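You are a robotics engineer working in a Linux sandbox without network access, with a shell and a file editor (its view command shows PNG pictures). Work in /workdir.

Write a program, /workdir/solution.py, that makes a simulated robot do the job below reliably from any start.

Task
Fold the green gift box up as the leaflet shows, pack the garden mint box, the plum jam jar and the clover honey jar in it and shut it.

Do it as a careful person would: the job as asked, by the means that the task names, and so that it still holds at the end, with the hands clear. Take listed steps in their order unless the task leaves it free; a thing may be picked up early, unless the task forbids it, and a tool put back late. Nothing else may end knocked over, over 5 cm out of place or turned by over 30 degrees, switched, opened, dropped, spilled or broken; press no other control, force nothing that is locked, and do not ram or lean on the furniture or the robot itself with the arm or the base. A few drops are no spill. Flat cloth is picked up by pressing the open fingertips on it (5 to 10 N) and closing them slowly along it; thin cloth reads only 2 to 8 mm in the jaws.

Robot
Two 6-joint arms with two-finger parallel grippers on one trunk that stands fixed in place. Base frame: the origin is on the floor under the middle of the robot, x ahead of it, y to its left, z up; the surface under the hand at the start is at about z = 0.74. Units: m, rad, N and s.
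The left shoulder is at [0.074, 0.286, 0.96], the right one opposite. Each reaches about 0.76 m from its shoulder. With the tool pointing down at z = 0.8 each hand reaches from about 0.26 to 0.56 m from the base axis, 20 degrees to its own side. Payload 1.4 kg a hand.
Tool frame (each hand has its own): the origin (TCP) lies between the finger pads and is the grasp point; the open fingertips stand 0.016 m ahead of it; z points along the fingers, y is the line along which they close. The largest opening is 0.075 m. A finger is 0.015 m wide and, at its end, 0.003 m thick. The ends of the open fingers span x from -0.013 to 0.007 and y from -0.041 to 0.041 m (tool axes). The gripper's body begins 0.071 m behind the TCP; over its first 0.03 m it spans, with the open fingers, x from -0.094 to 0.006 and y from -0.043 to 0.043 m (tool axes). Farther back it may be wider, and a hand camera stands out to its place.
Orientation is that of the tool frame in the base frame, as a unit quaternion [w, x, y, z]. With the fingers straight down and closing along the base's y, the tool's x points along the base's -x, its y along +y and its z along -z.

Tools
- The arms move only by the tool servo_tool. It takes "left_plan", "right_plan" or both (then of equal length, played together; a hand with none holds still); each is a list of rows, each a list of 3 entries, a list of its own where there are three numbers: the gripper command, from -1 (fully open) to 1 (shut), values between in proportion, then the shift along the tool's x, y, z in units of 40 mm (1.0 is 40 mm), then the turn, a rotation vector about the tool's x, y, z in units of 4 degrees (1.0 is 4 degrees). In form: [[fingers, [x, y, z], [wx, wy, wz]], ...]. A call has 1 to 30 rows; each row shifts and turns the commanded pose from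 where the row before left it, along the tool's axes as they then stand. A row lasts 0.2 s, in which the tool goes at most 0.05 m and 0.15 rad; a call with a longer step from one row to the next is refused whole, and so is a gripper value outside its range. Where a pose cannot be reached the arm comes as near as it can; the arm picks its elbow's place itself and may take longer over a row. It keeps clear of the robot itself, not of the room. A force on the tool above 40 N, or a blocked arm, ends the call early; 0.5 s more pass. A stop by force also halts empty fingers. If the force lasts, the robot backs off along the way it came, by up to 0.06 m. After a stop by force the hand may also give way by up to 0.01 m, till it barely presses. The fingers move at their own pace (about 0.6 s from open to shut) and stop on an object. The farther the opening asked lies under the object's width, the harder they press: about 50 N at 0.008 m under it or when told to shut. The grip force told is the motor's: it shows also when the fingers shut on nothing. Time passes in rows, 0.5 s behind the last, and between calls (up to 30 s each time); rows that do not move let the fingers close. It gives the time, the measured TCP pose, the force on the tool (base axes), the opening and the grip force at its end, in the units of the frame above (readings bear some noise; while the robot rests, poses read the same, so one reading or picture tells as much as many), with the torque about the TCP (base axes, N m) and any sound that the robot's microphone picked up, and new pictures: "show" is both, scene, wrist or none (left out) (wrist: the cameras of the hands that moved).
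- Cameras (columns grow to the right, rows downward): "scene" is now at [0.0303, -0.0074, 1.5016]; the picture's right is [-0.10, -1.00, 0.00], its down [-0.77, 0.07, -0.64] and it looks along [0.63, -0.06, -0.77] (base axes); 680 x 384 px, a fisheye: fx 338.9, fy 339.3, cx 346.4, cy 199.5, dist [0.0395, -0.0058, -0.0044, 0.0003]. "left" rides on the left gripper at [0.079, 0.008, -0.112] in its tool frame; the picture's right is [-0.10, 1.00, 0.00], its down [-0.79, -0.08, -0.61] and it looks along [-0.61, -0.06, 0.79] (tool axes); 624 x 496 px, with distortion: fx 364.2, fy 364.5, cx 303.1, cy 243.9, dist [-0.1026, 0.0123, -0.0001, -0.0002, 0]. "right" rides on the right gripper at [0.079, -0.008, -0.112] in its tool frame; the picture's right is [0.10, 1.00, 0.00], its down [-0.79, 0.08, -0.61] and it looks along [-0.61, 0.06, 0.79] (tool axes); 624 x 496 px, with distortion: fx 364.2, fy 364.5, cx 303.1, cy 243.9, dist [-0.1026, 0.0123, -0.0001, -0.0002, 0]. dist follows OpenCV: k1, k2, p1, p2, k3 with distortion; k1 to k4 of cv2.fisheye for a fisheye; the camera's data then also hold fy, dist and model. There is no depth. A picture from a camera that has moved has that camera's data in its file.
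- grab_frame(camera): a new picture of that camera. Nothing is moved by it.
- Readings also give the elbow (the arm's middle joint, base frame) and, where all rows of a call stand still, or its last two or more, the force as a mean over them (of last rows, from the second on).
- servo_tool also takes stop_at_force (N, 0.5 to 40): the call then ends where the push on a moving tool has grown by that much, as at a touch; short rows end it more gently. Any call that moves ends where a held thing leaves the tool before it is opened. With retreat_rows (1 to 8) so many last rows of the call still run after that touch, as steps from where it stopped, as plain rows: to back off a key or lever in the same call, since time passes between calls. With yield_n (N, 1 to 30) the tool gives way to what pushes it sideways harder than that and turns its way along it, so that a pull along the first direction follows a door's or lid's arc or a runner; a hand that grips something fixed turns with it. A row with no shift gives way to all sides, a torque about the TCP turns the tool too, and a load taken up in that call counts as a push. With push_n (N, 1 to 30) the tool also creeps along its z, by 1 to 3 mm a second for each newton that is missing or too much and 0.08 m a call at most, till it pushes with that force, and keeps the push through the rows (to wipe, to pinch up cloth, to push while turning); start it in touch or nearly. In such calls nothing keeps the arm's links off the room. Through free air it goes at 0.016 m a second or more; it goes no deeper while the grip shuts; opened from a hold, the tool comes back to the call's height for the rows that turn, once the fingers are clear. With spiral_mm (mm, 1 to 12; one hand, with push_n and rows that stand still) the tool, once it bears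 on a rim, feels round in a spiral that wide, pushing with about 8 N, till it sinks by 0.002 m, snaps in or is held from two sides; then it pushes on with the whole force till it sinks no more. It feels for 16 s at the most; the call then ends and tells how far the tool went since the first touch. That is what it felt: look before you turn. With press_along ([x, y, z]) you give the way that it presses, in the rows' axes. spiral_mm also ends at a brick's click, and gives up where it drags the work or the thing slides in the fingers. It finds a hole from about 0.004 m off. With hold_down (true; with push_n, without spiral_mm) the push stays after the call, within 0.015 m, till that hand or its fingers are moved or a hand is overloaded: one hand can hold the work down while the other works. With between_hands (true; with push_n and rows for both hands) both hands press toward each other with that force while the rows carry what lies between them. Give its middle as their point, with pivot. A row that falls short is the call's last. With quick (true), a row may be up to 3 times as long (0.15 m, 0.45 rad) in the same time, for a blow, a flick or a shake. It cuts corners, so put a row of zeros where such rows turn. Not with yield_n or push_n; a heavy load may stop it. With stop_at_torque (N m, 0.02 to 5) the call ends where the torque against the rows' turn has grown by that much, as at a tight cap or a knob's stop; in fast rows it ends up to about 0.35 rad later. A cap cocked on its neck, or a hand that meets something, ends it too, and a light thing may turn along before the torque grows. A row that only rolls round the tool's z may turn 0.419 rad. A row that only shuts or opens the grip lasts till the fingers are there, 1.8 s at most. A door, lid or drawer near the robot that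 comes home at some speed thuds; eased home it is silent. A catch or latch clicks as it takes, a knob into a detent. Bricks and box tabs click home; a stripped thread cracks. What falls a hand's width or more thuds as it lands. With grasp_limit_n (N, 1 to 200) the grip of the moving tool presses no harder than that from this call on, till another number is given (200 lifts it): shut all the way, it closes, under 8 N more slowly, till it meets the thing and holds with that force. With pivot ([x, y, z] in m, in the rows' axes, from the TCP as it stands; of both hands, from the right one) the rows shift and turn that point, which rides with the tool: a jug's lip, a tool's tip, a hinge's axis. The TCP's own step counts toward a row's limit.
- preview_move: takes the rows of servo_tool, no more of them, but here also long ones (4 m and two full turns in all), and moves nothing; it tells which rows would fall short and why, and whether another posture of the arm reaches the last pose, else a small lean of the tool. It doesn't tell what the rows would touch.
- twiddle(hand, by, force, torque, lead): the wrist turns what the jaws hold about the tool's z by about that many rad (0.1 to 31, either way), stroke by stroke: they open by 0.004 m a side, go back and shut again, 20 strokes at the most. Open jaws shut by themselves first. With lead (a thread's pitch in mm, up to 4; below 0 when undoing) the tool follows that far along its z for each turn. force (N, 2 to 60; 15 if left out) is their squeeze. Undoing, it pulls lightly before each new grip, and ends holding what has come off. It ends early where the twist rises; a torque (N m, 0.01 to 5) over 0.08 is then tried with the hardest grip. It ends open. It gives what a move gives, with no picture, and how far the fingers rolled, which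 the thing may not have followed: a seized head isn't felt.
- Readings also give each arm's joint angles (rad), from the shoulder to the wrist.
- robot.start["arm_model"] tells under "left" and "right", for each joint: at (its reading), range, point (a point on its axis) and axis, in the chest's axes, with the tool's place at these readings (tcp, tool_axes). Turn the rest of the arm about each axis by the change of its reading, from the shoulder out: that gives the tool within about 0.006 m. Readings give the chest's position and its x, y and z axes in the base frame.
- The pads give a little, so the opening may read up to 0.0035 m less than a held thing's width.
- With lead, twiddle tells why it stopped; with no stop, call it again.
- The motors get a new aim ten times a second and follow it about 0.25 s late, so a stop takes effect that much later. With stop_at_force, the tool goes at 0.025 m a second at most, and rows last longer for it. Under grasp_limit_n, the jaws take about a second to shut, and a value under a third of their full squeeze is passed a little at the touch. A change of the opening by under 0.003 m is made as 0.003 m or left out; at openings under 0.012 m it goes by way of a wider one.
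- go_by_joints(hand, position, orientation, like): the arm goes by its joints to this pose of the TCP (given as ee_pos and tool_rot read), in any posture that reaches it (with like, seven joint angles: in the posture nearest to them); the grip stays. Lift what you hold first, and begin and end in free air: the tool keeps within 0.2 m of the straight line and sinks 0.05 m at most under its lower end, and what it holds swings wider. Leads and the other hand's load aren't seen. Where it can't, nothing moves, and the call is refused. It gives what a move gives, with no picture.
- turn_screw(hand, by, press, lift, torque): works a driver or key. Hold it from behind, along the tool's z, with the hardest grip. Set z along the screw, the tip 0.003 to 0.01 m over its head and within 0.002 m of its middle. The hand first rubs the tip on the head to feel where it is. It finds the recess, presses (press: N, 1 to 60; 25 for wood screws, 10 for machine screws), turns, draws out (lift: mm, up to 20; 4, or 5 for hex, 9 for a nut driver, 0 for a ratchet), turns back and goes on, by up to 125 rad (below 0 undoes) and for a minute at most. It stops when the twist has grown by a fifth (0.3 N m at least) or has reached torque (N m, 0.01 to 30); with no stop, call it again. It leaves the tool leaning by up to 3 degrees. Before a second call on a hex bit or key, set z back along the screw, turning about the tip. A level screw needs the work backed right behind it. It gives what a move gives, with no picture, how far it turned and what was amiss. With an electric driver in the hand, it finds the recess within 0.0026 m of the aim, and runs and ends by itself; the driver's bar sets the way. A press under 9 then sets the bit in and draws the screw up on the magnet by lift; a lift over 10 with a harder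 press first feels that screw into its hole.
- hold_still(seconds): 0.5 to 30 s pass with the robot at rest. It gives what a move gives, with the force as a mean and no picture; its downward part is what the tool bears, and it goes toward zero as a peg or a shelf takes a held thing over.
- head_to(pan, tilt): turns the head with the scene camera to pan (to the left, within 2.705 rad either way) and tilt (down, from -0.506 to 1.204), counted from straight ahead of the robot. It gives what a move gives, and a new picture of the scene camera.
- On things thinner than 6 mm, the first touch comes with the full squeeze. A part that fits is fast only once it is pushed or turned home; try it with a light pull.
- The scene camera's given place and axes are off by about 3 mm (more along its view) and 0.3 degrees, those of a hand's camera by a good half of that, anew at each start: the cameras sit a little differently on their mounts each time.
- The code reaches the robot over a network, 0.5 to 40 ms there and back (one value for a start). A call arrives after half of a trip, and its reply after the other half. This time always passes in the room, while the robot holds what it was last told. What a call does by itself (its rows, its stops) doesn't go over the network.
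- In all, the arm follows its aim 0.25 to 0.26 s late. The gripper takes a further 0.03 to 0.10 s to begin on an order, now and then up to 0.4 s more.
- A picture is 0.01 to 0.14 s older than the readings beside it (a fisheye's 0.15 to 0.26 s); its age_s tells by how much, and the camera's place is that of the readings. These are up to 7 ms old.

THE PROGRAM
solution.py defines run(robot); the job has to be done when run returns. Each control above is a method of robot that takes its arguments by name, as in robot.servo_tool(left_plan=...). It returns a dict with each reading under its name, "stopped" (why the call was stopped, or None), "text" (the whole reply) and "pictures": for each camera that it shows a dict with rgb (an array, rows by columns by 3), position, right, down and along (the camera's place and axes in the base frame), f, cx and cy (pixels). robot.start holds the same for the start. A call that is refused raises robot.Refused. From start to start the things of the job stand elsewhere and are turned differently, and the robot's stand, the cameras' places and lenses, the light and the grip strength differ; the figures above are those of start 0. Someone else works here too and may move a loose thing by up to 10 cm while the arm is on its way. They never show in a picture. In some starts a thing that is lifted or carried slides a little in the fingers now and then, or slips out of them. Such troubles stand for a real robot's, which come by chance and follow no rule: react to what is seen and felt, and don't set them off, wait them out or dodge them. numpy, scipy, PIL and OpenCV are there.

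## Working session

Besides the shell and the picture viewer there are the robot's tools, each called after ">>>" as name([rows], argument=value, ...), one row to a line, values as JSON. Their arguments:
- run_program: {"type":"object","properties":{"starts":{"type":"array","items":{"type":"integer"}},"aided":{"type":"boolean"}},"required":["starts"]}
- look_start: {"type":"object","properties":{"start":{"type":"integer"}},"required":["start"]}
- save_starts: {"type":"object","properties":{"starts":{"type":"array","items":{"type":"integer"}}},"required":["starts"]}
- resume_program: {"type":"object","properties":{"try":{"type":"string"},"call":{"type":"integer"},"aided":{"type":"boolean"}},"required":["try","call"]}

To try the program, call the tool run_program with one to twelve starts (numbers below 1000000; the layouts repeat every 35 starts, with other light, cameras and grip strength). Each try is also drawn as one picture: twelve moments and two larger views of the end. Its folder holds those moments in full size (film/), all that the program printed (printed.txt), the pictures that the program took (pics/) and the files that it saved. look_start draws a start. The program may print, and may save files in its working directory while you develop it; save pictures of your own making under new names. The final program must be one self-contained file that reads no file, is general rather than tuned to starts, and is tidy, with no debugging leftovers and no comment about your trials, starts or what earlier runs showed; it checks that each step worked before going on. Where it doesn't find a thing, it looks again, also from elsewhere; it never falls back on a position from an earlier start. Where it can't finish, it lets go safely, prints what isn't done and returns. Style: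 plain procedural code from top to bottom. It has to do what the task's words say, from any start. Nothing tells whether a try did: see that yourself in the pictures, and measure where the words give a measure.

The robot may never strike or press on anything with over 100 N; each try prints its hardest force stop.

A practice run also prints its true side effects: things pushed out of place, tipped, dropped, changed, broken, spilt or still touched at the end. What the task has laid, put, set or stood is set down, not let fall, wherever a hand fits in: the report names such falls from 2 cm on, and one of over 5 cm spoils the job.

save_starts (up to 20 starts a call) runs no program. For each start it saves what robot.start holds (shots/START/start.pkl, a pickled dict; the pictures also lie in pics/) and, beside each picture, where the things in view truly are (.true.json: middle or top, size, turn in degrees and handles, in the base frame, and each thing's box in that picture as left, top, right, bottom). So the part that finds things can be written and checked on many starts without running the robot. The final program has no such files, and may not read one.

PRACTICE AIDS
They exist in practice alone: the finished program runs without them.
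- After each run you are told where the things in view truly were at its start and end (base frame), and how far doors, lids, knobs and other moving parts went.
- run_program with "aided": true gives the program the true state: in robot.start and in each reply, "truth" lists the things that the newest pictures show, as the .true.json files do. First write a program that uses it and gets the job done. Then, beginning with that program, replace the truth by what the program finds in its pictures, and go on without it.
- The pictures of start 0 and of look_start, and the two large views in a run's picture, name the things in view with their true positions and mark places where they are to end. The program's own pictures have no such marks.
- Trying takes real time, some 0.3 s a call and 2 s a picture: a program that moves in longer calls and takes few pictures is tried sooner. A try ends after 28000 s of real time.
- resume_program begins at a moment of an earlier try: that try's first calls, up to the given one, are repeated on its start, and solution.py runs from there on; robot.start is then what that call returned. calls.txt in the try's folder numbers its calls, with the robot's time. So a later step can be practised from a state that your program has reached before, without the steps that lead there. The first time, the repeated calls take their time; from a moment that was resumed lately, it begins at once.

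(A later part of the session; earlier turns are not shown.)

```bash
cd /workdir/dev && wc -l *.py && cat arm.py
```

```text
   271 arm.py
   234 arm0.py
    71 ba.py
   114 base.py
    82 blank0.py
    22 blank1.py
    23 cam.py
    93 chk.py
    13 cm.py
    91 dbg.py
    35 dr.py
    28 f2.py
    44 feas.py
     9 fl.py
   427 fold.py
    24 fr.py
     4 fr2.py
    17 fr3.py
    73 geo.py
   125 items.py
    25 kin.py
    26 lay.py
     9 lg.py
     9 lg2.py
   119 lid.py
    20 main.py
   133 motion.py
    18 pin.py
    21 pin2.py
   227 see.py
    20 sh.py
    14 st.py
     1 stages.py
     4 sub.py
    25 t1.py
    25 t10.py
    16 t2.py
    11 t3.py
    13 t4.py
    16 t5.py
    12 t6.py
     9 t7.py
    20 t8.py
     7 t9.py
   211 table.py
    18 tabs.py
    11 tq.py
    13 tv.py
    12 v1.py
    39 v2.py
    35 v3.py
    36 v4.py
    31 vis.py
    31 vis0.py
  3037 total
import itertools
import re
import numpy as np
import cv2
from scipy.spatial.transform import Rotation

# ---------------------------------------------------------------- geometry

def turn(axis, degrees):
    return Rotation.from_rotvec(np.radians(degrees) * np.array(axis, float)).as_matrix()
def from_vector(v):
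    return cv2.Rodrigues(np.asarray(v, float))[0]
def to_vector(R):
    return Rotation.from_matrix(R).as_rotvec()
def rx(a):
    return np.array([[1, 0, 0], [0, np.cos(a), -np.sin(a)], [0, np.sin(a), np.cos(a)]])
def ry(a):
    return np.array([[np.cos(a), 0, np.sin(a)], [0, 1, 0], [-np.sin(a), 0, np.cos(a)]])
def rz(a):
    return np.array([[np.cos(a), -np.sin(a), 0], [np.sin(a), np.cos(a), 0], [0, 0, 1]])
def cos(degrees):
    return np.cos(np.radians(degrees))
def sin(degrees):
    return np.sin(np.radians(degrees))
def vec(*v):
    return np.array(v, float)

# ---------------------------------------------------------------- arms
SIDE = {'left': 1, 'right': -1}
Q_LOW = vec(-2.58, -1.535, 0.035, -1.535, -1.535, -2.059)
Q_HIGH = vec(2.58, 2.059, 3.054, 1.535, 1.535, 2.059)
STIFFNESS = vec(80, 80, 80, 20, 10, 10)
FLANGE = vec(0.044, 0, 0.1663)
TIP = vec(0, 0, 0.016)
HULL = np.array([(x, y * s, z) for x, y, z in ((7, 41, 0), (-94, 43, -76), (95, 18, -120), (95, 18, -150), (-74, 20, -215), (-14, 20, -215)) for s in (1, -1)]) / 1000
TABLE = 0.74
UP, NONE = vec(0, 0, 1), vec(0, 0, 0)
S = {}

def shoulder(h):
    return vec(0.06, 0.3 * SIDE[h], 0.96)
def frames(h, q):
    R = rz(q[0])
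    points, axes = [shoulder(h)], [R[:, 2]]
    p = points[0] + R @ [0.02, 0, 0]
    for j, link in ((1, [0, 0, 0.264]), (2, [-0.06, 0, 0.245]), (3, [0, 0, 0.074])):
        points.append(p); axes.append(R[:, 1])
        R = R @ ry(q[j]); p = p + R @ link
    points += [p, p]
    axes.append(R[:, 0]); R = R @ rx(q[4]); axes.append(R[:, 2])
    return np.array(points), np.array(axes), R @ rz(q[5])
def fk(h, q):
    points, _, R = frames(h, q)
    return points[5] + R @ FLANGE, R
def ik(h, p, R):
    w = p - R @ FLANGE - shoulder(h)
    q1 = np.arctan2(w[1], w[0])
    M = rz(-q1) @ R
    phi = np.arctan2(M[0, 2], M[2, 2]) % (2 * np.pi)
    r, z = np.hypot(w[0], w[1]) - 0.02 - 0.074 * np.sin(phi), w[2] - 0.074 * np.cos(phi)
    a, b = 0.264, np.hypot(0.06, 0.245)
    c = (r * r + z * z - a * a - b * b) / (2 * a * b)
    e = np.arccos(np.clip(c, -1, 1))
    q2 = np.arctan2(r, z) - np.arctan2(b * np.sin(e), a + b * np.cos(e))
    q3 = e + np.arctan2(0.06, 0.245)
    q = vec(q1, q2, q3, phi - q2 - q3, np.arcsin(np.clip(-M[1, 2], -1, 1)), np.arctan2(M[1, 0], M[1, 1]))
    return q, min(np.min(q - Q_LOW), np.min(Q_HIGH - q), (1 - c) * 3)
def gravity(h, q):
    P, A, R = frames(h, q)
    centres = np.array([(P[1] + P[2]) / 2, (P[2] + P[3]) / 2, (P[3] + P[5]) / 2, P[5], P[5] + R @ [0.005, 0, 0.09]])
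    weights = vec(1.47, 0.98, 0.47, 0.4, 0.55) * 9.81
    torque = np.zeros(6)
    for j in range(1, 6):
        d = weights[j - 1:] @ (centres[j - 1:] - P[j])
        torque[j] = d[0] * A[j, 1] - d[1] * A[j, 0]
    return torque
def joint_error(h, q):
    offset, sag, play = KNOWN[SLOT[h]][12:].reshape(3, 6)
    g = gravity(h, q)
    return offset + sag * g + play * np.tanh(g / 0.1)
def true_pose(h, q):
    shift, twist = KNOWN[SLOT[h]][6:12].reshape(2, 3)
    p, R = fk(h, q + joint_error(h, q))
    Q = from_vector(twist)
    return Q @ (p - shoulder(h)) + shoulder(h) + shift, Q @ R
def reading_for(h, p, R):
    shift, twist = KNOWN[SLOT[h]][6:12].reshape(2, 3)
    Q = from_vector(twist)
    q, margin = ik(h, Q.T @ (p - shoulder(h) - shift) + shoulder(h), Q.T @ R)
    q = q - joint_error(h, q)
    return q, min(margin + 0.03, np.min(q - Q_LOW), np.min(Q_HIGH - q))
def friction(h, q):
    g = gravity(h, q)[1]
    return vec(0.55, 0.6 + 0.18 * abs(g), 1.39, 0.43, 0.19, 0.16) / STIFFNESS, vec(0, -0.04 * g, -0.19, 0, 0, 0) / STIFFNESS
def read(reply):
    for h in SIDE:
        a, s = reply[h + '_joint angles'], -SIDE[h]
        S[h]['q'] = vec(s * a[0], a[1], a[3], a[4], s * (a[5] - np.pi / 2), s * a[6])
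        S[h]['force'] = vec(*reply.get(h + '_mean force', reply[h + '_wrist_force']))
        S[h]['width'] = reply[h + '_width'] * 1000
        S[h]['grip'] = reply[h + '_gripper_force']
    S['clicks'] += sum(line.count('click') for line in reply['text'].split('\n') if line.startswith('heard'))
    return reply
def check(condition, trouble):
    if not condition:
        raise RuntimeError(trouble)

# ---------------------------------------------------------------- poses in the box's frame (mm)
def box_frame():
    return vec(KNOWN[0], KNOWN[1], TABLE), rz(KNOWN[2])
def world(p):
    origin, Q = box_frame()
    return origin + np.asarray(p, float) @ Q.T / 1000
def local(p):
    origin, Q = box_frame()
    return (np.asarray(p) - origin) @ Q * 1000
def hand(camera, toward=0, lean=0):
    """fingers down, the camera toward one azimuth, then leaned over toward another"""
    return turn([-sin(toward), cos(toward), 0], lean) @ rz(np.radians(camera)) @ np.diag([1.0, -1, -1])
def pose(p, R, width=None, force=(0, 0, 0)):
    Q = box_frame()[1]
    return world(p), Q @ R, width, Q @ vec(*force)
def tip(h):
    p, R = true_pose(h, S[h]['q'])
    return p + R @ TIP, R
def target(h, p, R):
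    q, margin = reading_for(h, p - R @ TIP, R)
    check(margin > -0.08, "a place is out of the %s arm's reach" % h)
    return np.clip(q, Q_LOW, Q_HIGH)
def easiest(h, choices):
    """of several lists of poses, the one that keeps the arm farthest from its limits and from the trunk"""
    def ease(p, R, *_):
        return min(reading_for(h, p - R @ TIP, R)[1], 0.1 + 4 * (np.min(p[0] + HULL @ R[0]) - 0.195), 0.1 + 4 * (p[0] - 0.24), 0.16)
    return max(choices, key=lambda keys: min(ease(*key) for key in keys))

def as_plan(h, rows):
    poses = [fk(h, q) for q in [S[h]['command'], *(q for q, _ in rows)]]
    return [[float(np.clip(1 - width / 37.5, -1, 1)), (R.T @ (p2 - p) / 0.04).tolist(), (to_vector(R.T @ R2) / np.radians(4)).tolist()]
            for (p, R), (p2, R2), (_, width) in zip(poses, poses[1:], rows)]
def clear_of_trunk(h, rows):
    """shifts the rows that would meet the robot's own body a little outward"""
    for _ in range(6):
        poses = [fk(h, q) for q, _ in rows]
        if min(np.min(p[0] + HULL @ R[0]) for p, R in poses[:30]) > 0.235:
            break
        text = S['robot'].preview_move(**{h + '_plan': as_plan(h, rows[:30])})['text']
        if "robot's body" not in text:
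            break
        short = [int(number) - 1 for number in re.search(r'short: rows? ([\d, ]+)', text).group(1).split(',')]
        shifted = [S[h]['command']] + [ik(h, p + [0.005 * (i in short), 0, 0], R)[0] for i, (p, R) in enumerate(poses)]
        rows = [row for a, b, (_, width) in zip(shifted, shifted[1:], rows) for row in steps(h, a, b, width)]
    return rows
def send(plans, **options):
    """plays the rows (joint command and opening) of one hand or both"""
    plans = {h: clear_of_trunk(h, rows) for h, rows in plans.items()}
    n = max(len(rows) for rows in plans.values())
    plans = {h: rows + rows[-1:] * (n - len(rows)) for h, rows in plans.items()}
    last = {h: (S[h]['command'], S[h]['opening']) for h in SIDE}
    reply = read(S['robot'].servo_tool(**{h + '_plan': as_plan(h, rows[:30]) for h, rows in plans.items()}, **options))
    for h, rows in plans.items():
        S[h]['command'], S[h]['opening'] = rows[:30][-1]
    if reply['stopped'] or 'out of reach' in reply['text']:
        for h in SIDE:
            S[h]['command'] = S[h]['q']
        check('left the tool' in str(reply['stopped']), 'a move was cut short')
        done = min(n - 1, int(re.search(r'row (\d+)', reply['stopped']).group(1)))
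        rest = {h: plans[h][done:] if h in plans else [last[h]] for h in SIDE}
        send({h: steps(h, S[h]['q'], *rest[h][0]) + rest[h][1:] for h in SIDE})
    elif n > 30:
        send({h: rows[30:] for h, rows in plans.items()}, **options)
def steps(h, q0, q1, width, pace=1):
    """rows that take the command from q0 to q1, none longer than a row may be"""
    n = 1
    while True:
        qs = [q0 + (q1 - q0) * i / n for i in range(n + 1)]
        ps = [fk(h, q) for q in qs]
        over = max(max(np.linalg.norm(a[0] - b[0]) / 0.047, np.linalg.norm(to_vector(a[1].T @ b[1])) / 0.143) for a, b in zip(ps, ps[1:])) / pace
        if over <= 1:
            return [(q, width) for q in qs[1:]]
        n = int(np.ceil(n * over))
def command_for(h, point, force):
    """the joint command that holds the present target against friction and gives this push"""
    arm = S[h]
    P, A, R = frames(h, arm['target'])
    point = point + R @ arm.get('contact', np.zeros(3))
    dead, bias = friction(h, arm['target'])
    lead = arm['way'] * dead + bias + arm['trim']
    return np.clip(arm['target'] + lead + np.cross(A, point - P) @ force / STIFFNESS, Q_LOW, Q_HIGH)
def row_counts(h, keys, speed):
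    counts = []
    for a, b in zip([S[h]['aim'], *keys], keys):
        turned = np.linalg.norm(to_vector(a[1].T @ b[1]))
        counts.append(int(np.ceil(max(1, np.linalg.norm(b[0] - a[0]) * 5000 / speed, turned / min(0.11, speed / 800), np.linalg.norm(b[3] - a[3]) / 5))))
    return counts
def plan(h, keys, counts, speed):
    arm = S[h]
    p0, R0, w0, F0 = arm['aim']
    command, at, rows = arm['command'], arm['q'].copy(), []
    for (p, R, w, F), n in zip(keys, counts):
        w = w0 if w is None else w
        v = to_vector(R0.T @ R)
        for t in np.arange(1, n + 1) / n:
            point, force = p0 + (p - p0) * t, F0 + (F - F0) * t
            q = target(h, point, R0 @ from_vector(v * t))
            if force.any():
                arm['way'], at = np.tanh((q - arm['target']) / 0.004), q
                arm['trim'] = arm['trim'] * 0.8
            elif np.abs(q - arm['target']).max() > 1e-4:
                moves = np.abs(q - at) > 0.002
                way = np.where(moves, np.sign(q - at), arm['way'])
                arm['trim'] = np.where(way == arm['way'], arm['trim'] * 0.9, 0)
                arm['way'], at = way, np.where(moves, q, at)
            arm['target'] = q
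            new = command_for(h, point, force)
            rows += steps(h, command, new, w if w == 0 else w0 + (w - w0) * t, 1 if speed > 30 else 0.3)
            command = new
        p0, R0, w0, F0 = p, R, w, F
    arm['aim'] = p0, R0, w0, F0
    return rows
def move(h, keys, speed=120, rest=1, **options):
    rows = plan(h, keys, row_counts(h, keys, speed), speed)
    send({h: rows + rows[-1:] * rest}, **options)
def move_both(left, right, speed=120, rest=1, **options):
    """both hands move, and pass their poses together"""
    counts = np.maximum(row_counts('left', left, speed), row_counts('right', right, speed))
    plans = {'left': plan('left', left, counts, speed), 'right': plan('right', right, counts, speed)}
    send({h: rows + rows[-1:] * rest for h, rows in plans.items()}, **options)
def travel(h, key):
    arm = S[h]
    p, R, w, F = key
    w = arm['opening'] if w is None else w
    q = target(h, p, R)
    arm.update(aim=(p, R, w, F), target=q, way=np.sign(q - arm['q']), trim=np.zeros(6))
    rows = steps(h, arm['command'], command_for(h, p, F), w)
    send({h: rows + rows[-1:]})
def settle(h, within=1.5, tries=3):
    arm = S[h]
    for _ in range(tries):
        if np.linalg.norm(tip(h)[0] - arm['aim'][0]) * 1000 < within or np.linalg.norm(arm['force']) > 20:
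            return
        error = arm['target'] - arm['q']
        way = np.where(np.abs(error) > 0.0015, np.sign(error), arm['way'])
        arm['trim'] = np.clip(np.where(way * arm['way'] > 0, arm['trim'] + error, 0), -0.06, 0.06)
        arm['way'] = way
        rows = steps(h, arm['command'], command_for(h, arm['aim'][0], arm['aim'][3]), arm['opening'])
        send({h: rows + rows[-1:]})
def bear(h, newtons):
    """a hand that is in touch presses down till its reading shows that force; gives the push that it took"""
    p, R, w, F = S[h]['aim']
    for _ in range(4):
        missing = newtons - S[h]['force'][2]
        if abs(missing) < 2.5:
            break
        F = F - [0, 0, np.clip(missing, -12, 14)]
        move(h, [(p, R, w, F)], speed=30, rest=2)
    return -F[2]
def ease_off(h):
    """the hand stays where it is and stops pushing"""
    S[h].update(aim=(*tip(h), S[h]['opening'], NONE), target=S[h]['q'], way=np.zeros(6), trim=np.zeros(6), contact=NONE)
    move(h, [S[h]['aim']], rest=2)
    return S[h]['aim'][:2]
def wait(seconds):
    read(S['robot'].hold_still(seconds=seconds))
def begin(robot):
    S.update(robot=robot, left={}, right={}, bent=set(), locked=set(), clicks=0)
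    read(robot.start)
    for h in SIDE:
        picture, (w, *xyz) = robot.start['pictures'][h], robot.start[h + '_tool_rot']
        R = Rotation.from_quat([*xyz, w]).as_matrix()
        S[h]['eye'] = R.T @ (picture['position'] - vec(*robot.start[h + '_ee_pos'])), R.T @ np.c_[picture['right'], picture['down'], picture['along']]
        S[h].update(command=S[h]['q'], target=S[h]['q'], opening=75, way=np.zeros(6), trim=np.zeros(6), aim=(*tip(h), 75, np.zeros(3)))
```

```bash
cd /workdir/dev && cat fold.py
```

```text
# ---------------------------------------------------------------- holding and carrying
def other(h):
    return 'left' if h == 'right' else 'right'
def own(h, R):
    """an orientation meant for the right side of the box, as the hand h needs it on its own side"""
    return R if h == 'right' else np.diag([-1, 1, 1]) @ R @ np.diag([1, -1, 1])
def across(h, v):
    return vec(*v) * [-SIDE[h], 1, 1]
def sided(h, p, R, width, force=NONE):
    return pose(across(h, p), own(h, R), width, across(h, force))
def finger(h, p, R, width, which, force=NONE):
    """like sided, but p is the straight edge of one fingertip, the one on the side 'which'"""
    return sided(h, vec(*p) - R @ [7, np.sign(R[:, 1] @ which) * width / 2, 0], R, width, force)
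def stand_by(h, width=0):
    travel(h, sided(h, (215, 15, 135), hand(-25, -25, 15), width))
def withdraw(h):
    """eases off, lets go, and backs the hand out along its fingers and upward"""
    p, R = ease_off(h)
    width = min(75, S[h]['width'] + 20) if S[h]['width'] > 1 else 0
    move(h, [(p, R, width, NONE)], rest=3, grasp_limit_n=200)
    back = -R[:, 2] * 0.06
    back[0] = max(back[0], min(0, 0.2 - np.min(p[0] + HULL @ R[0])))
    for place in (p + back / 2 + UP * 0.005, p + back, p + back + UP * np.clip(TABLE + 0.15 - p[2] - back[2], 0, 0.1)):
        if reading_for(h, place - R @ TIP, R)[1] > -0.05:
            move(h, [(place, R, width, NONE)], speed=70)
def persist(step, *arguments, hands=SIDE, creases=()):
    """does a step; after a mishap these hands back off, the box and these creases are measured afresh, and the step is begun anew"""
    for tries_left in (2, 1, 0):
        try:
            return step(*arguments)
        except RuntimeError as trouble:
            if not tries_left:
                raise
            print('Trying again, as', trouble)
            for h in SIDE:
                if h not in hands:
                    move(h, [S[h]['aim']])
            for h in hands:
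                withdraw(h)
                if S['bent']:
                    stand_by(h, 40)
                else:
                    park(h)
            look(*hands, anew=creases)
def hold_base(h, p, R, newtons):
    """shut fingertips hold the base down"""
    travel(h, sided(h, vec(*p, 100) - R[:, 2] * [40, 40, 0], R, 0))
    look(h)
    move(h, [sided(h, (*p, 16), R, 0)])
    settle(h, 2.5)
    move(h, [sided(h, (*p, 3), R, 0, -3 * UP)], speed=30)
    bear(h, newtons)
def brace(h, x, y):
    """the holding hand adds this push along the table"""
    p, R, w, F = S[h]['aim']
    move(h, [(p, R, w, box_frame()[1] @ vec(x, y, F[2]))], rest=0)
def let_go(h, width=30, height=0.09):
    p, R, w, F = S[h]['aim']
    move(h, [(p, R, w, NONE)], rest=0)
    if width:
        move(h, [(p, R, width, NONE)], rest=2, grasp_limit_n=200)
    move(h, [(p + UP * 0.03, R, width, NONE), (p + UP * height - R[:, 2] * [0.04, 0.04, 0], R, width, NONE)])
def carry(h, goal):
    """slides the box, which this hand grips by a wall, to that place on the table"""
    for _ in range(3):
        look()
        way = goal - KNOWN[:3]
        if np.abs(way / [0.007, 0.012, 0.05]).max() < 1:
            return
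        (_, _, w, F), (p, R), origin = S[h]['aim'], tip(h), box_frame()[0]
        p[2] = S[h]['aim'][0][2]
        keys = [(origin + [*way[:2] * t, 0.004] + rz(way[2] * t) @ (p - origin), rz(way[2] * t) @ R, w, NONE) for t in np.linspace(0, 1, 5)]
        move(h, keys, speed=60)
        settle(h, 3, 2)
        move(h, [(keys[-1][0] - UP * 0.004, keys[-1][1], w, F)], speed=60)
        KNOWN[:3] = goal
    look()
    check(np.abs((goal - KNOWN[:3]) / [0.02, 0.03, 0.15]).max() < 1, 'the box does not follow the hand')

# ---------------------------------------------------------------- bending the creases of the flat blank
def springs_back_to(most):
    return 0.66 * most - 12
def pinch(name, at, tilt, wanted):
    """one fingertip holds the card down at a crease while the other lifts the panel by its edge, till it stays that far up"""
    h, camera, leans, squeeze = ('right', 0, (38,), 12) if name == 'front' else ('left', -90, (0, 8, 16, 24, 32), 9)
    _, _, out, outline = PANELS[name]
    o = vec(cos(out), sin(out), 0)
    length = np.max((np.array(outline) - at) @ o[:2])
    start = length + 12
    def key(R, d, degrees, z=3, gap=start, width=start, press=0):
        T = turn([-o[1], o[0], 0], -degrees)
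        return pose(vec(*at, z) - o * d + T @ (o * gap / 2 + UP * 7 * max(0, -R[2, 0])), T @ R, width, -UP * press)
    above = easiest(h, [[key(hand(camera, camera, lean), 5, a, z) for a, z in ((-3, 70), (-3, 3), (tilt, 3))] for lean in leans])[0]
    R, likely = turn([-o[1], o[0], 0], -3) @ box_frame()[1].T @ above[1], angle(name)
    travel(h, above)
    for _ in range(5):
        look(h, expect={name: likely})
        raised = max(0, angle(name))
        if raised > wanted:
            return
        move(h, [key(R, 5, -3, 45), key(R, 5, -3, 14)])
        settle(h)
        move(h, [key(R, 5, -3, press=4)], speed=30)
        press = bear(h, 12 + squeeze)
        d = start / 2 - (local(tip(h)[0]) - vec(*at, 0)) @ o
        move(h, [key(R, d, -3, gap=length * cos(raised) + d, width=0, press=press)], rest=5, grasp_limit_n=squeeze + 5)
        gap = S[h]['width'] + 2
        if gap > 0.7 * length:
            move(h, [key(R, d, a, gap=gap - 2 * sin(a), width=0, press=press) for a in np.linspace(2, tilt, 10)], speed=60, rest=2, grasp_limit_n=squeeze)
            move(h, [key(R, d, a, gap=gap, width=0, press=press) for a in np.linspace(tilt, tilt * 0.6, 4)], speed=80, rest=0)
            move(h, [key(R, d, tilt * 0.6, press=press / 2)], rest=2, grasp_limit_n=200)
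            move(h, [key(R, d, tilt * 0.4, 15), key(R, d, 0, 20), key(R, d, 0, 80)])
            likely = springs_back_to(raised + tilt)
        else:
            move(h, [key(R, d, -3, 6), key(R, d, 0, 80)], grasp_limit_n=200)
    raise RuntimeError('the %s does not stay bent' % name)
def fold_back_ear(side):
    """the left hand raises a back ear, takes it by its faces and bends it over till it stays upright"""
    h, name, most = 'left', side + ' back ear', 148
    pinch(name, across(side, (94.9, 86, 0))[:2], 58, 32)
    def key(degrees, r, width, press=0):
        R = turn([0, -SIDE[side], 0], 90 - degrees) @ hand(-90, -90, 41)
        return pose(across(side, (94.9 + r * cos(degrees), 97, 1.5 + r * sin(degrees))), R, width, -UP * press)
    for _ in range(3):
        first = np.clip(angle(name) + 10, 50, 90)
        travel(h, key(first + 8, 100, 40))
        move(h, [key(first, 65, 40)])
        settle(h)
        move(h, [key(first, 28, 30)], speed=60)
        move(h, [key(first, 28, 0)], rest=5, grasp_limit_n=30)
        move(h, [key(a, 28, 0, 7) for a in np.linspace(first + 4, most, 8)], speed=90)
        wait(5)
        move(h, [key(a, 28, 0, 5) for a in (120, 92)])
        move(h, [key(90, 30, 30)], rest=2, grasp_limit_n=200)
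        move(h, [key(90, 110, 50)])
        look(h, expect={name: 86})
        if angle(name) > 79:
            return
        most = min(162, most + 8)
    check(angle(name) > 72, 'the %s does not stay up' % name)
def bend_flaps():
    stand_by('left', 72)
    for name, at, tilt, wanted in (('right inner', (168.2, 0), 55, 13), ('left inner', (-168.2, 0), 55, 13), ('left wing', (-87.1, 190), 52, 11)):
        persist(pinch, name, at, tilt, wanted, hands=['left'], creases=[[name]])
def fold_back_ears():
    for side in ('right', 'left'):
        persist(fold_back_ear, side, hands=['left'], creases=[[side + ' back ear']])
    stand_by('left', 75)

# ---------------------------------------------------------------- front wall and front ears
def behind(wall, x, degrees, r):
    """a point on the outer face of the front (-1) or back (+1) wall"""
    return vec(x, wall * (59 + r * cos(degrees) + 1.5 * sin(degrees)), 1.5 + r * sin(degrees) - 1.5 * cos(degrees))
def spring(wall, degrees, r):
    """the push that the crease of that wall takes"""
    return vec(0, -wall * sin(degrees), cos(degrees)) * (100 + 1.6 * degrees) / r
def on_front(degrees, push=1, shift=NONE):
    """the right hand astride the front wall: its outer finger rides on the wall's edge, and later pushes on its face"""
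    r, width, lean, below, more = (np.interp(degrees, (21, 35, 50, 65, 85, 100, 120, 135, 156), values) for values in (
        (62.6, 62.6, 62.6, 62.6, 62.6, 54, 54, 54, 54), (75, 75, 75, 75, 60, 45, 40, 32, 24), (4, 6, 9, 13, 17, 22, 26, 28, 28),
        (17, 17, 16, 14, 10, 0, 0, 0, 0), (0, 0, 0, 0, 0, 1, 1, 1.3, 1.7)))
    force = spring(-1, degrees, 54) * more if more else vec(0, 3.7, 1.3 * (degrees > 30))
    return finger('right', behind(-1, -14, degrees, r) - UP * below + shift, turn([1, 0, 0], lean) @ hand(0, 0, 43), width, [0, -1, 0], force * push)
def raise_front():
    h, most = 'right', 148
    stand_by(h, 72)
    pinch('front', (60, -59), 50, 29)
    stand_by(h, 75)
    stand_by('left')
    hold_base('left', (79, 32), hand(-12, -12, 37), 27)
    for _ in range(3):
        first = angle('front')
        travel(h, on_front(first, 0, (0, -7, 80)))
        look(h)
        move(h, [on_front(first, 0, (0, -7, 0))])
        settle(h)
        brace('left', 0, -3)
        move(h, [on_front(a) for a in (first, 35, 50, 65, 85) if a >= first], speed=50)
        move(h, [on_front(a) for a in (100, 120, 135, most)], speed=70)
        settle(h, 2, 3)
        wait(10)
        truth() #DEV
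        brace('left', 0, 0)
        move(h, [on_front(120, 0, (0, -3, 0)), on_front(100, 0, (0, -5, 0)), on_front(85, 0, (0, -12, 0)), on_front(85, 0, (0, -12, 60))])
        look(h, expect={'front': 89, 'left front ear': -28, 'right front ear': -28})
        if not 72 < angle('front') < 85:
            break
        most = min(160, most + 5)
    check(angle('front') > 81, 'the front wall does not stay up')
    stand_by(h)
    let_go('left', 0)
    stand_by('left')
def grip_front(h):
    def key(r, width, press=0):
        return sided(h, behind(-1, 58, angle('front'), r) + [0, 1.5, 0], turn([1, 0, 0], 90 - angle('front')) @ hand(0, 0, 32), width, -UP * press)
    travel(h, key(115, 40))
    look(h)
    move(h, [key(38, 36)])
    settle(h)
    move(h, [key(38, 0)], rest=5, grasp_limit_n=25)
    check(1 < S[h]['width'] < 8, 'the front wall is not in the %s hand' % h)
    believe({'front': 86})
    move(h, [key(38, 0, 14)])
def fold_front_ear(h):
    """shut fingertips sweep the ear in, while the other hand holds the front wall"""
    name, most = h + ' front ear', 148
    grip_front(other(h))
    carry(other(h), workplace(-60 if h == 'right' else -68))
    def key(degrees, r=38, push=1, gap=0, lift=0):
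        along, normal = vec(cos(degrees), sin(degrees), 0), vec(sin(degrees), -cos(degrees), 0)
        p = turn([1, 0, 0], 4) @ (vec(94.9, 0, 24 + lift) + along * r + normal * (6 + gap)) + [0, -59, 1.5]
        return sided(h, p, hand(-12, -8, 36), 0, -normal * 100 / r * push)
    for _ in range(3):
        first = angle(name)
        travel(h, key(first, 45, 0, 24, 70))
        move(h, [key(first, 38, 0, 20)], rest=0)
        move(h, [key(a) for a in np.linspace(first, most, 11)], speed=70)
        settle(h, 2.5, 2)
        wait(8)
        truth() #DEV
        move(h, [key(a, push=0) for a in (125, 105, 85, 65)] + [key(55, 50, 0, 25, 25), key(40, 50, 0, 25, 80)])
        look(h, expect={name: 88})
        if angle(name) > 84:
            break
        most = min(162, most + 8)
    check(angle(name) > 79, 'the %s does not stay in' % name)
    stand_by(h, 40)
    if h == 'left':
        carry('right', workplace(-46))
    let_go(other(h))
    stand_by(other(h))
def fold_front():
    persist(raise_front, creases=[['front'], ['left front ear'], ['right front ear']])
def fold_front_ears():
    for h in ('right', 'left'):
        persist(fold_front_ear, h, creases=[['front'], [h + ' front ear']])

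# ---------------------------------------------------------------- back wall and side walls
def on_lid(degrees, x, width, dip=0, above=0, push=0, press=0, pitch=None):
    """the left hand at the lid's side, its lower finger at the outer face of the lid or its wing"""
    pitch = np.interp(degrees, (20, 37, 50, 65, 77), (-20, 2, 11, 19, 22)) if pitch is None else pitch
    R = turn([1, 0, 0], degrees - 90) @ turn(UP, -dip) @ hand(0, 0, 90 - pitch)
    inward = vec(0, -sin(degrees), cos(degrees))
    p = behind(1, x, degrees, 121) + inward * (above + 1.5 * (width == 0))
    return finger('left', p, R, width, -inward, spring(1, degrees, 121) * push - UP * press)
def on_wing_root(degrees, width=0, push=1):
    dip = np.interp(degrees, (0, 24, 50, 77), (28, 25, 14, 6))
    return on_lid(degrees, 102, width, dip, 15 * np.tan(np.radians(dip)), push)
def hold_lid(degrees):
    """the left hand, which has the lid by its side, tips it up to that angle and bears down on it"""
    move('left', [on_lid(degrees, 2.6 - local(tip('left')[0])[0], 0, press=4)], speed=60)
    settle('left', 2.5)
def grip_wing():
    """the left hand's lower finger goes under the raised wing, and the jaws take it"""
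    h = 'left'
    look(h, expect={'left wing': angle('left wing')})
    back, dip = max(0, angle('back')), np.clip(angle('left wing') + 6, 28, 42)
    def low(x, above, press=0):
        return on_lid(back, x, 40, dip, above, press=press)
    move(h, [low(165, 9)])
    settle(h, 2.5)
    move(h, [low(160, 3, 3), low(125, 3, 2)], speed=40, rest=0)
    move(h, [low(102, 7)], speed=40)
    settle(h, 3)
    move(h, [low(102, 8)[:2] + (8, NONE), on_wing_root(back + 1, push=0)], speed=60, rest=4, grasp_limit_n=30)
    return S[h]['width'] > 1
def raise_back():
    """the left hand lifts the lid by its wing, which brings the back wall up, and takes hold of the lid"""
    h = 'left'
    hold_base('right', (-5, 30), hand(0, -30, 36), 16)
    for _ in range(3):
        travel(h, on_lid(max(0, angle('back')), 175, 40, 28, 80))
        if grip_wing():
            first = angle('back')
            move(h, [on_wing_root(max(a, first), push=push) for a, push in ((4, 2), (14, 2), (22, 1))], speed=70)
            settle(h, 3)
            move(h, [on_wing_root(max(a, first)) for a in (22, 30, 37, 50, 65, 77, 90)], speed=60, grasp_limit_n=8)
            settle(h, 3)
            move(h, [on_wing_root(a, push=0) for a in (77, 56)], speed=60)
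            look(expect={'back': 54, 'left wing': 8})
            move(h, [on_wing_root(56, 22, 0)], rest=2)
            move(h, [on_lid(56, 73, 22, 11)], speed=50)
            settle(h, 3)
            move(h, [on_lid(a, 73, 22, dip, push=0.5) for a, dip in ((66, 6), (77, 2))], speed=60)
            move(h, [on_lid(77, 73, 0, push=0.5)], rest=5, grasp_limit_n=30)
            look(expect={'back': 72, 'lid': 5, 'left wing': 3})
            if S[h]['width'] > 1 and angle('back') > 62:
                let_go('right', 0, 0.11)
                stand_by('right')
                hold_lid(77)
                carry(h, workplace(-46))
                return
        release_lid()
        look(h, expect={'back': 25, 'left wing': 25})
    raise RuntimeError('the back wall does not come up')
def on_inner(outer, inner, r):
    """a point on the outside of the right inner wall, and the direction into it"""
    top = max(0, min(inner / 2, inner - 22))
    R, t = folded({'right outer': outer, 'right top': top, 'right inner': inner - top})['right inner']
    return R @ [168.2 + r, 20, 0] + t, R[:, 2]
def at_side(h, p, lean, width, force=NONE, pitch=30, which=-1):
    return finger(h, p, turn([0, 1, 0], lean) @ hand(-90, -90, pitch), width, [which, 0, 0], force)
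def raise_outer(h):
    """the jaws take the inner wall by its faces and lift the outer wall with it, which breaks that crease in"""
    def key(outer, inner, width, force=NONE, shift=NONE):
        slope = max(58, outer + inner)
        p = np.maximum(on_inner(outer, inner, 60.3)[0] - 20 * vec(cos(slope), 0.7, sin(slope)), (0, 0, 7))
        return at_side(h, p + shift, 90 - slope, width, force, 33, 1)
    outer, inner = max(0, angle(h + ' outer')), angle(h + ' inner')
    travel(h, key(outer, inner, 40, shift=(26, 0, 70)))
    look(h)
    move(h, [key(outer, inner, 40, shift=(24, 0, 2))])
    settle(h)
    steep = max(inner, 60 - outer)
    move(h, [key(outer, inner, 40)] + [key(outer, a, 40, (-2.5, 0, 0)) for a in np.linspace(inner, steep, 4)], speed=50)
    move(h, [key(outer, steep, 14, (-2, 0, -1))], speed=40)
    settle(h, 2.5, 2)
    truth() #DEV
    move(h, [key(outer, steep, 0, (-2, 0, 0))], rest=5, grasp_limit_n=40)
    check(1 < S[h]['width'] < 8, 'the %s inner wall is not in the hand' % h)
    move(h, [key(o, i, 0, (-4, 0, 1 - o / 25)) for o, i in ((14, 66), (30, 68), (48, 56), (62, 42), (76, 30)) if o > outer], speed=50)
    wait(2)
    truth() #DEV
    move(h, [key(60, 34, 0), key(43, 36, 0)], speed=60)
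    move(h, [key(43, 36, 30, shift=(15, 0, 0))], speed=50, rest=2, grasp_limit_n=200)
    move(h, [key(43, 36, 30, shift=shift) for shift in ((20, -8, 42), (95, -8, 42))])
    look(h, expect={h + ' outer': 44, h + ' inner': 30})
    check(angle(h + ' outer') > 25, 'the %s outer wall does not stay up' % h)
def roll_side(h):
    """one finger rolls the inner wall over the ears, while the other keeps the outer wall upright"""
    def push(outer, inner, lean, width, gap=0):
        p, n = on_inner(outer, inner, 43)
        return at_side(h, p - (3 + gap) * n, lean, width, NONE if gap else 3.3 * n if outer < 90 else (-1, 0, -3.3), np.interp(inner, (35, 150), (44, 50)))
    outer, inner = angle(h + ' outer'), angle(h + ' inner')
    travel(h, push(outer, inner, 32, 60, 55))
    move(h, [push(outer, inner, 32, 60, 10)])
    settle(h)
    stations = [(o, max(i, inner), *more) for o, i, *more in ((55, 40, 32, 60), (72, 48, 32, 60), (88, 62, 30, 60), (90, 86, 24, 59)) if o > min(outer, 89)]
    move(h, [push(outer, inner, 32, 60)] + [push(*station) for station in stations], speed=50, grasp_limit_n=15)
    look(expect={h + ' outer': 84, h + ' inner': 84})
    check(angle(h + ' outer') > 68, 'the %s outer wall does not come up' % h)
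    if h == 'right':
        hold_lid(101)
        look(expect={'back': 88, 'lid': 10})
    move(h, [push(90, 110, 14, 54), push(90, 130, 6, 42), push(90, 150, 0, 30)], speed=50, grasp_limit_n=15)
    believe({h + ' front ear': 90, h + ' back ear': 90, h + ' outer': 90, h + ' inner': 150})
    check(tip(h)[0][2] - S[h]['aim'][0][2] < 0.014, 'the %s inner wall does not go down' % h)
def latch_side(h):
    """the palm presses the double wall down while the jaws line its tabs up with the slots, till they click"""
    def clamp(width, press, z=16, rest=3, grip=200):
        move(h, [at_side(h, (95 - width / 2, 20, z), 0, width, -UP * press, 50)], speed=40, rest=rest, grasp_limit_n=grip)
    look()
    S[h]['contact'], S['clicks'] = vec(0.007, 0, -0.083), 0
    clamp(0, 0, 34, 5)
    check(5 < S[h]['width'] < 14, 'the %s wall is not between the jaws' % h)
    clamp(34, 0, 34, 1)
    clamp(34, 6)
    light = bear(h, 9)
    for _ in range(4):
        check(local(tip(h)[0])[2] < 36, 'the hand does not sit down on the %s wall' % h)
        clamp(34, light)
        hard = bear(h, 30)
        clamp(34, hard, rest=15)
        clamp(34, light - 3, rest=1)
        clamp(0, light - 3, rest=5)
        clamp(0, hard - 6, rest=2)
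        hard = bear(h, 30)
        for width, grip, rest in ((0, 12, 2), (0, 5, 12), (16, 30, 8)):
            clamp(width, hard, rest=rest, grip=grip)
        if S['clicks'] > 1:
            break
    move(h, [at_side(h, (84, 20, 28), 0, 24, pitch=50)], speed=30, rest=2, grasp_limit_n=200)
    S[h]['contact'] = NONE
    move(h, [at_side(h, (80, 0, 90), 0, 30, pitch=40), at_side(h, (175, -12, 105), 0, 30, pitch=35)])
    check(S['clicks'], 'the %s tabs have not clicked' % h)
    S['locked'] |= {h + ' ' + part for part in ('outer', 'top', 'inner', 'front ear', 'back ear')}
    believe(dict.fromkeys(S['locked'], 90))
    S['bent'] -= S['locked']
def fold_side(h):
    if h == 'left':
        brace('right', -3, 0)
    if angle(h + ' outer') < 25:
        raise_outer(h)
    roll_side(h)
    if h == 'left':
        brace('right', 0, 0)
    latch_side(h)
def grip_side(h, y=-12, pitch=30, press=12):
    travel(h, at_side(h, (75, y - 20, 110), 0, 40, pitch=pitch))
    look(h)
    move(h, [at_side(h, (76, y, 32), 0, 38, pitch=pitch)])
    settle(h)
    move(h, [at_side(h, (95, y, 32), 0, 0, pitch=pitch)], rest=5, grasp_limit_n=30)
    check(5 < S[h]['width'] < 15, 'the %s wall is not in the hand' % h)
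    move(h, [at_side(h, (95, y, 32), 0, 0, -press * UP, pitch)])
def release_side(h):
    move(h, [(*S[h]['aim'][:3], NONE)], rest=0)
    move(h, [(*S[h]['aim'][:2], 30, NONE)], rest=2, grasp_limit_n=200)
    move(h, [pose(local(S[h]['aim'][0]) + across(h, shift), box_frame()[1].T @ S[h]['aim'][1], 30) for shift in ((0, -12, 45), (90, -25, 75))])
def release_lid():
    move('left', [(*S['left']['aim'][:2], 50, NONE)], rest=3, grasp_limit_n=200)
    degrees = angle('back')
    move('left', [on_lid(degrees + 6, 165, 50, 28 * cos(degrees), pitch=np.interp(degrees, (0, 80), (-20, 52)))])
    stand_by('left')
def fold_back_and_right():
    if np.abs((workplace(-46) - KNOWN[:3]) / [0.02, 0.03, 0.15]).max() > 1:
        grip_front('right')
        carry('right', workplace(-46))
        let_go('right')
    raise_back()
    persist(fold_side, 'right', hands=['right'], creases=[['right outer', 'right inner']])
    stand_by('right', 40)
    release_lid()
    look('left', expect={'back': 88, 'lid': 0, 'left wing': 8})
def fold_left():
    grip_side('right', press=20)
    carry('right', vec(0.41, 0.17, np.radians(-88)))
    if 'left top' not in S['locked']:
        persist(fold_side, 'left', hands=['left'], creases=[['left outer', 'left inner']])
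        stand_by('left')
    carry('right', vec(0.4, 0.12, np.radians(-82)))
    release_side('right')
def fold_right_side():
    persist(fold_back_and_right, creases=[['back'], ['left wing'], ['right outer', 'right inner']])
def fold_left_side():
    persist(fold_left, creases=[['left outer', 'left inner']])
```

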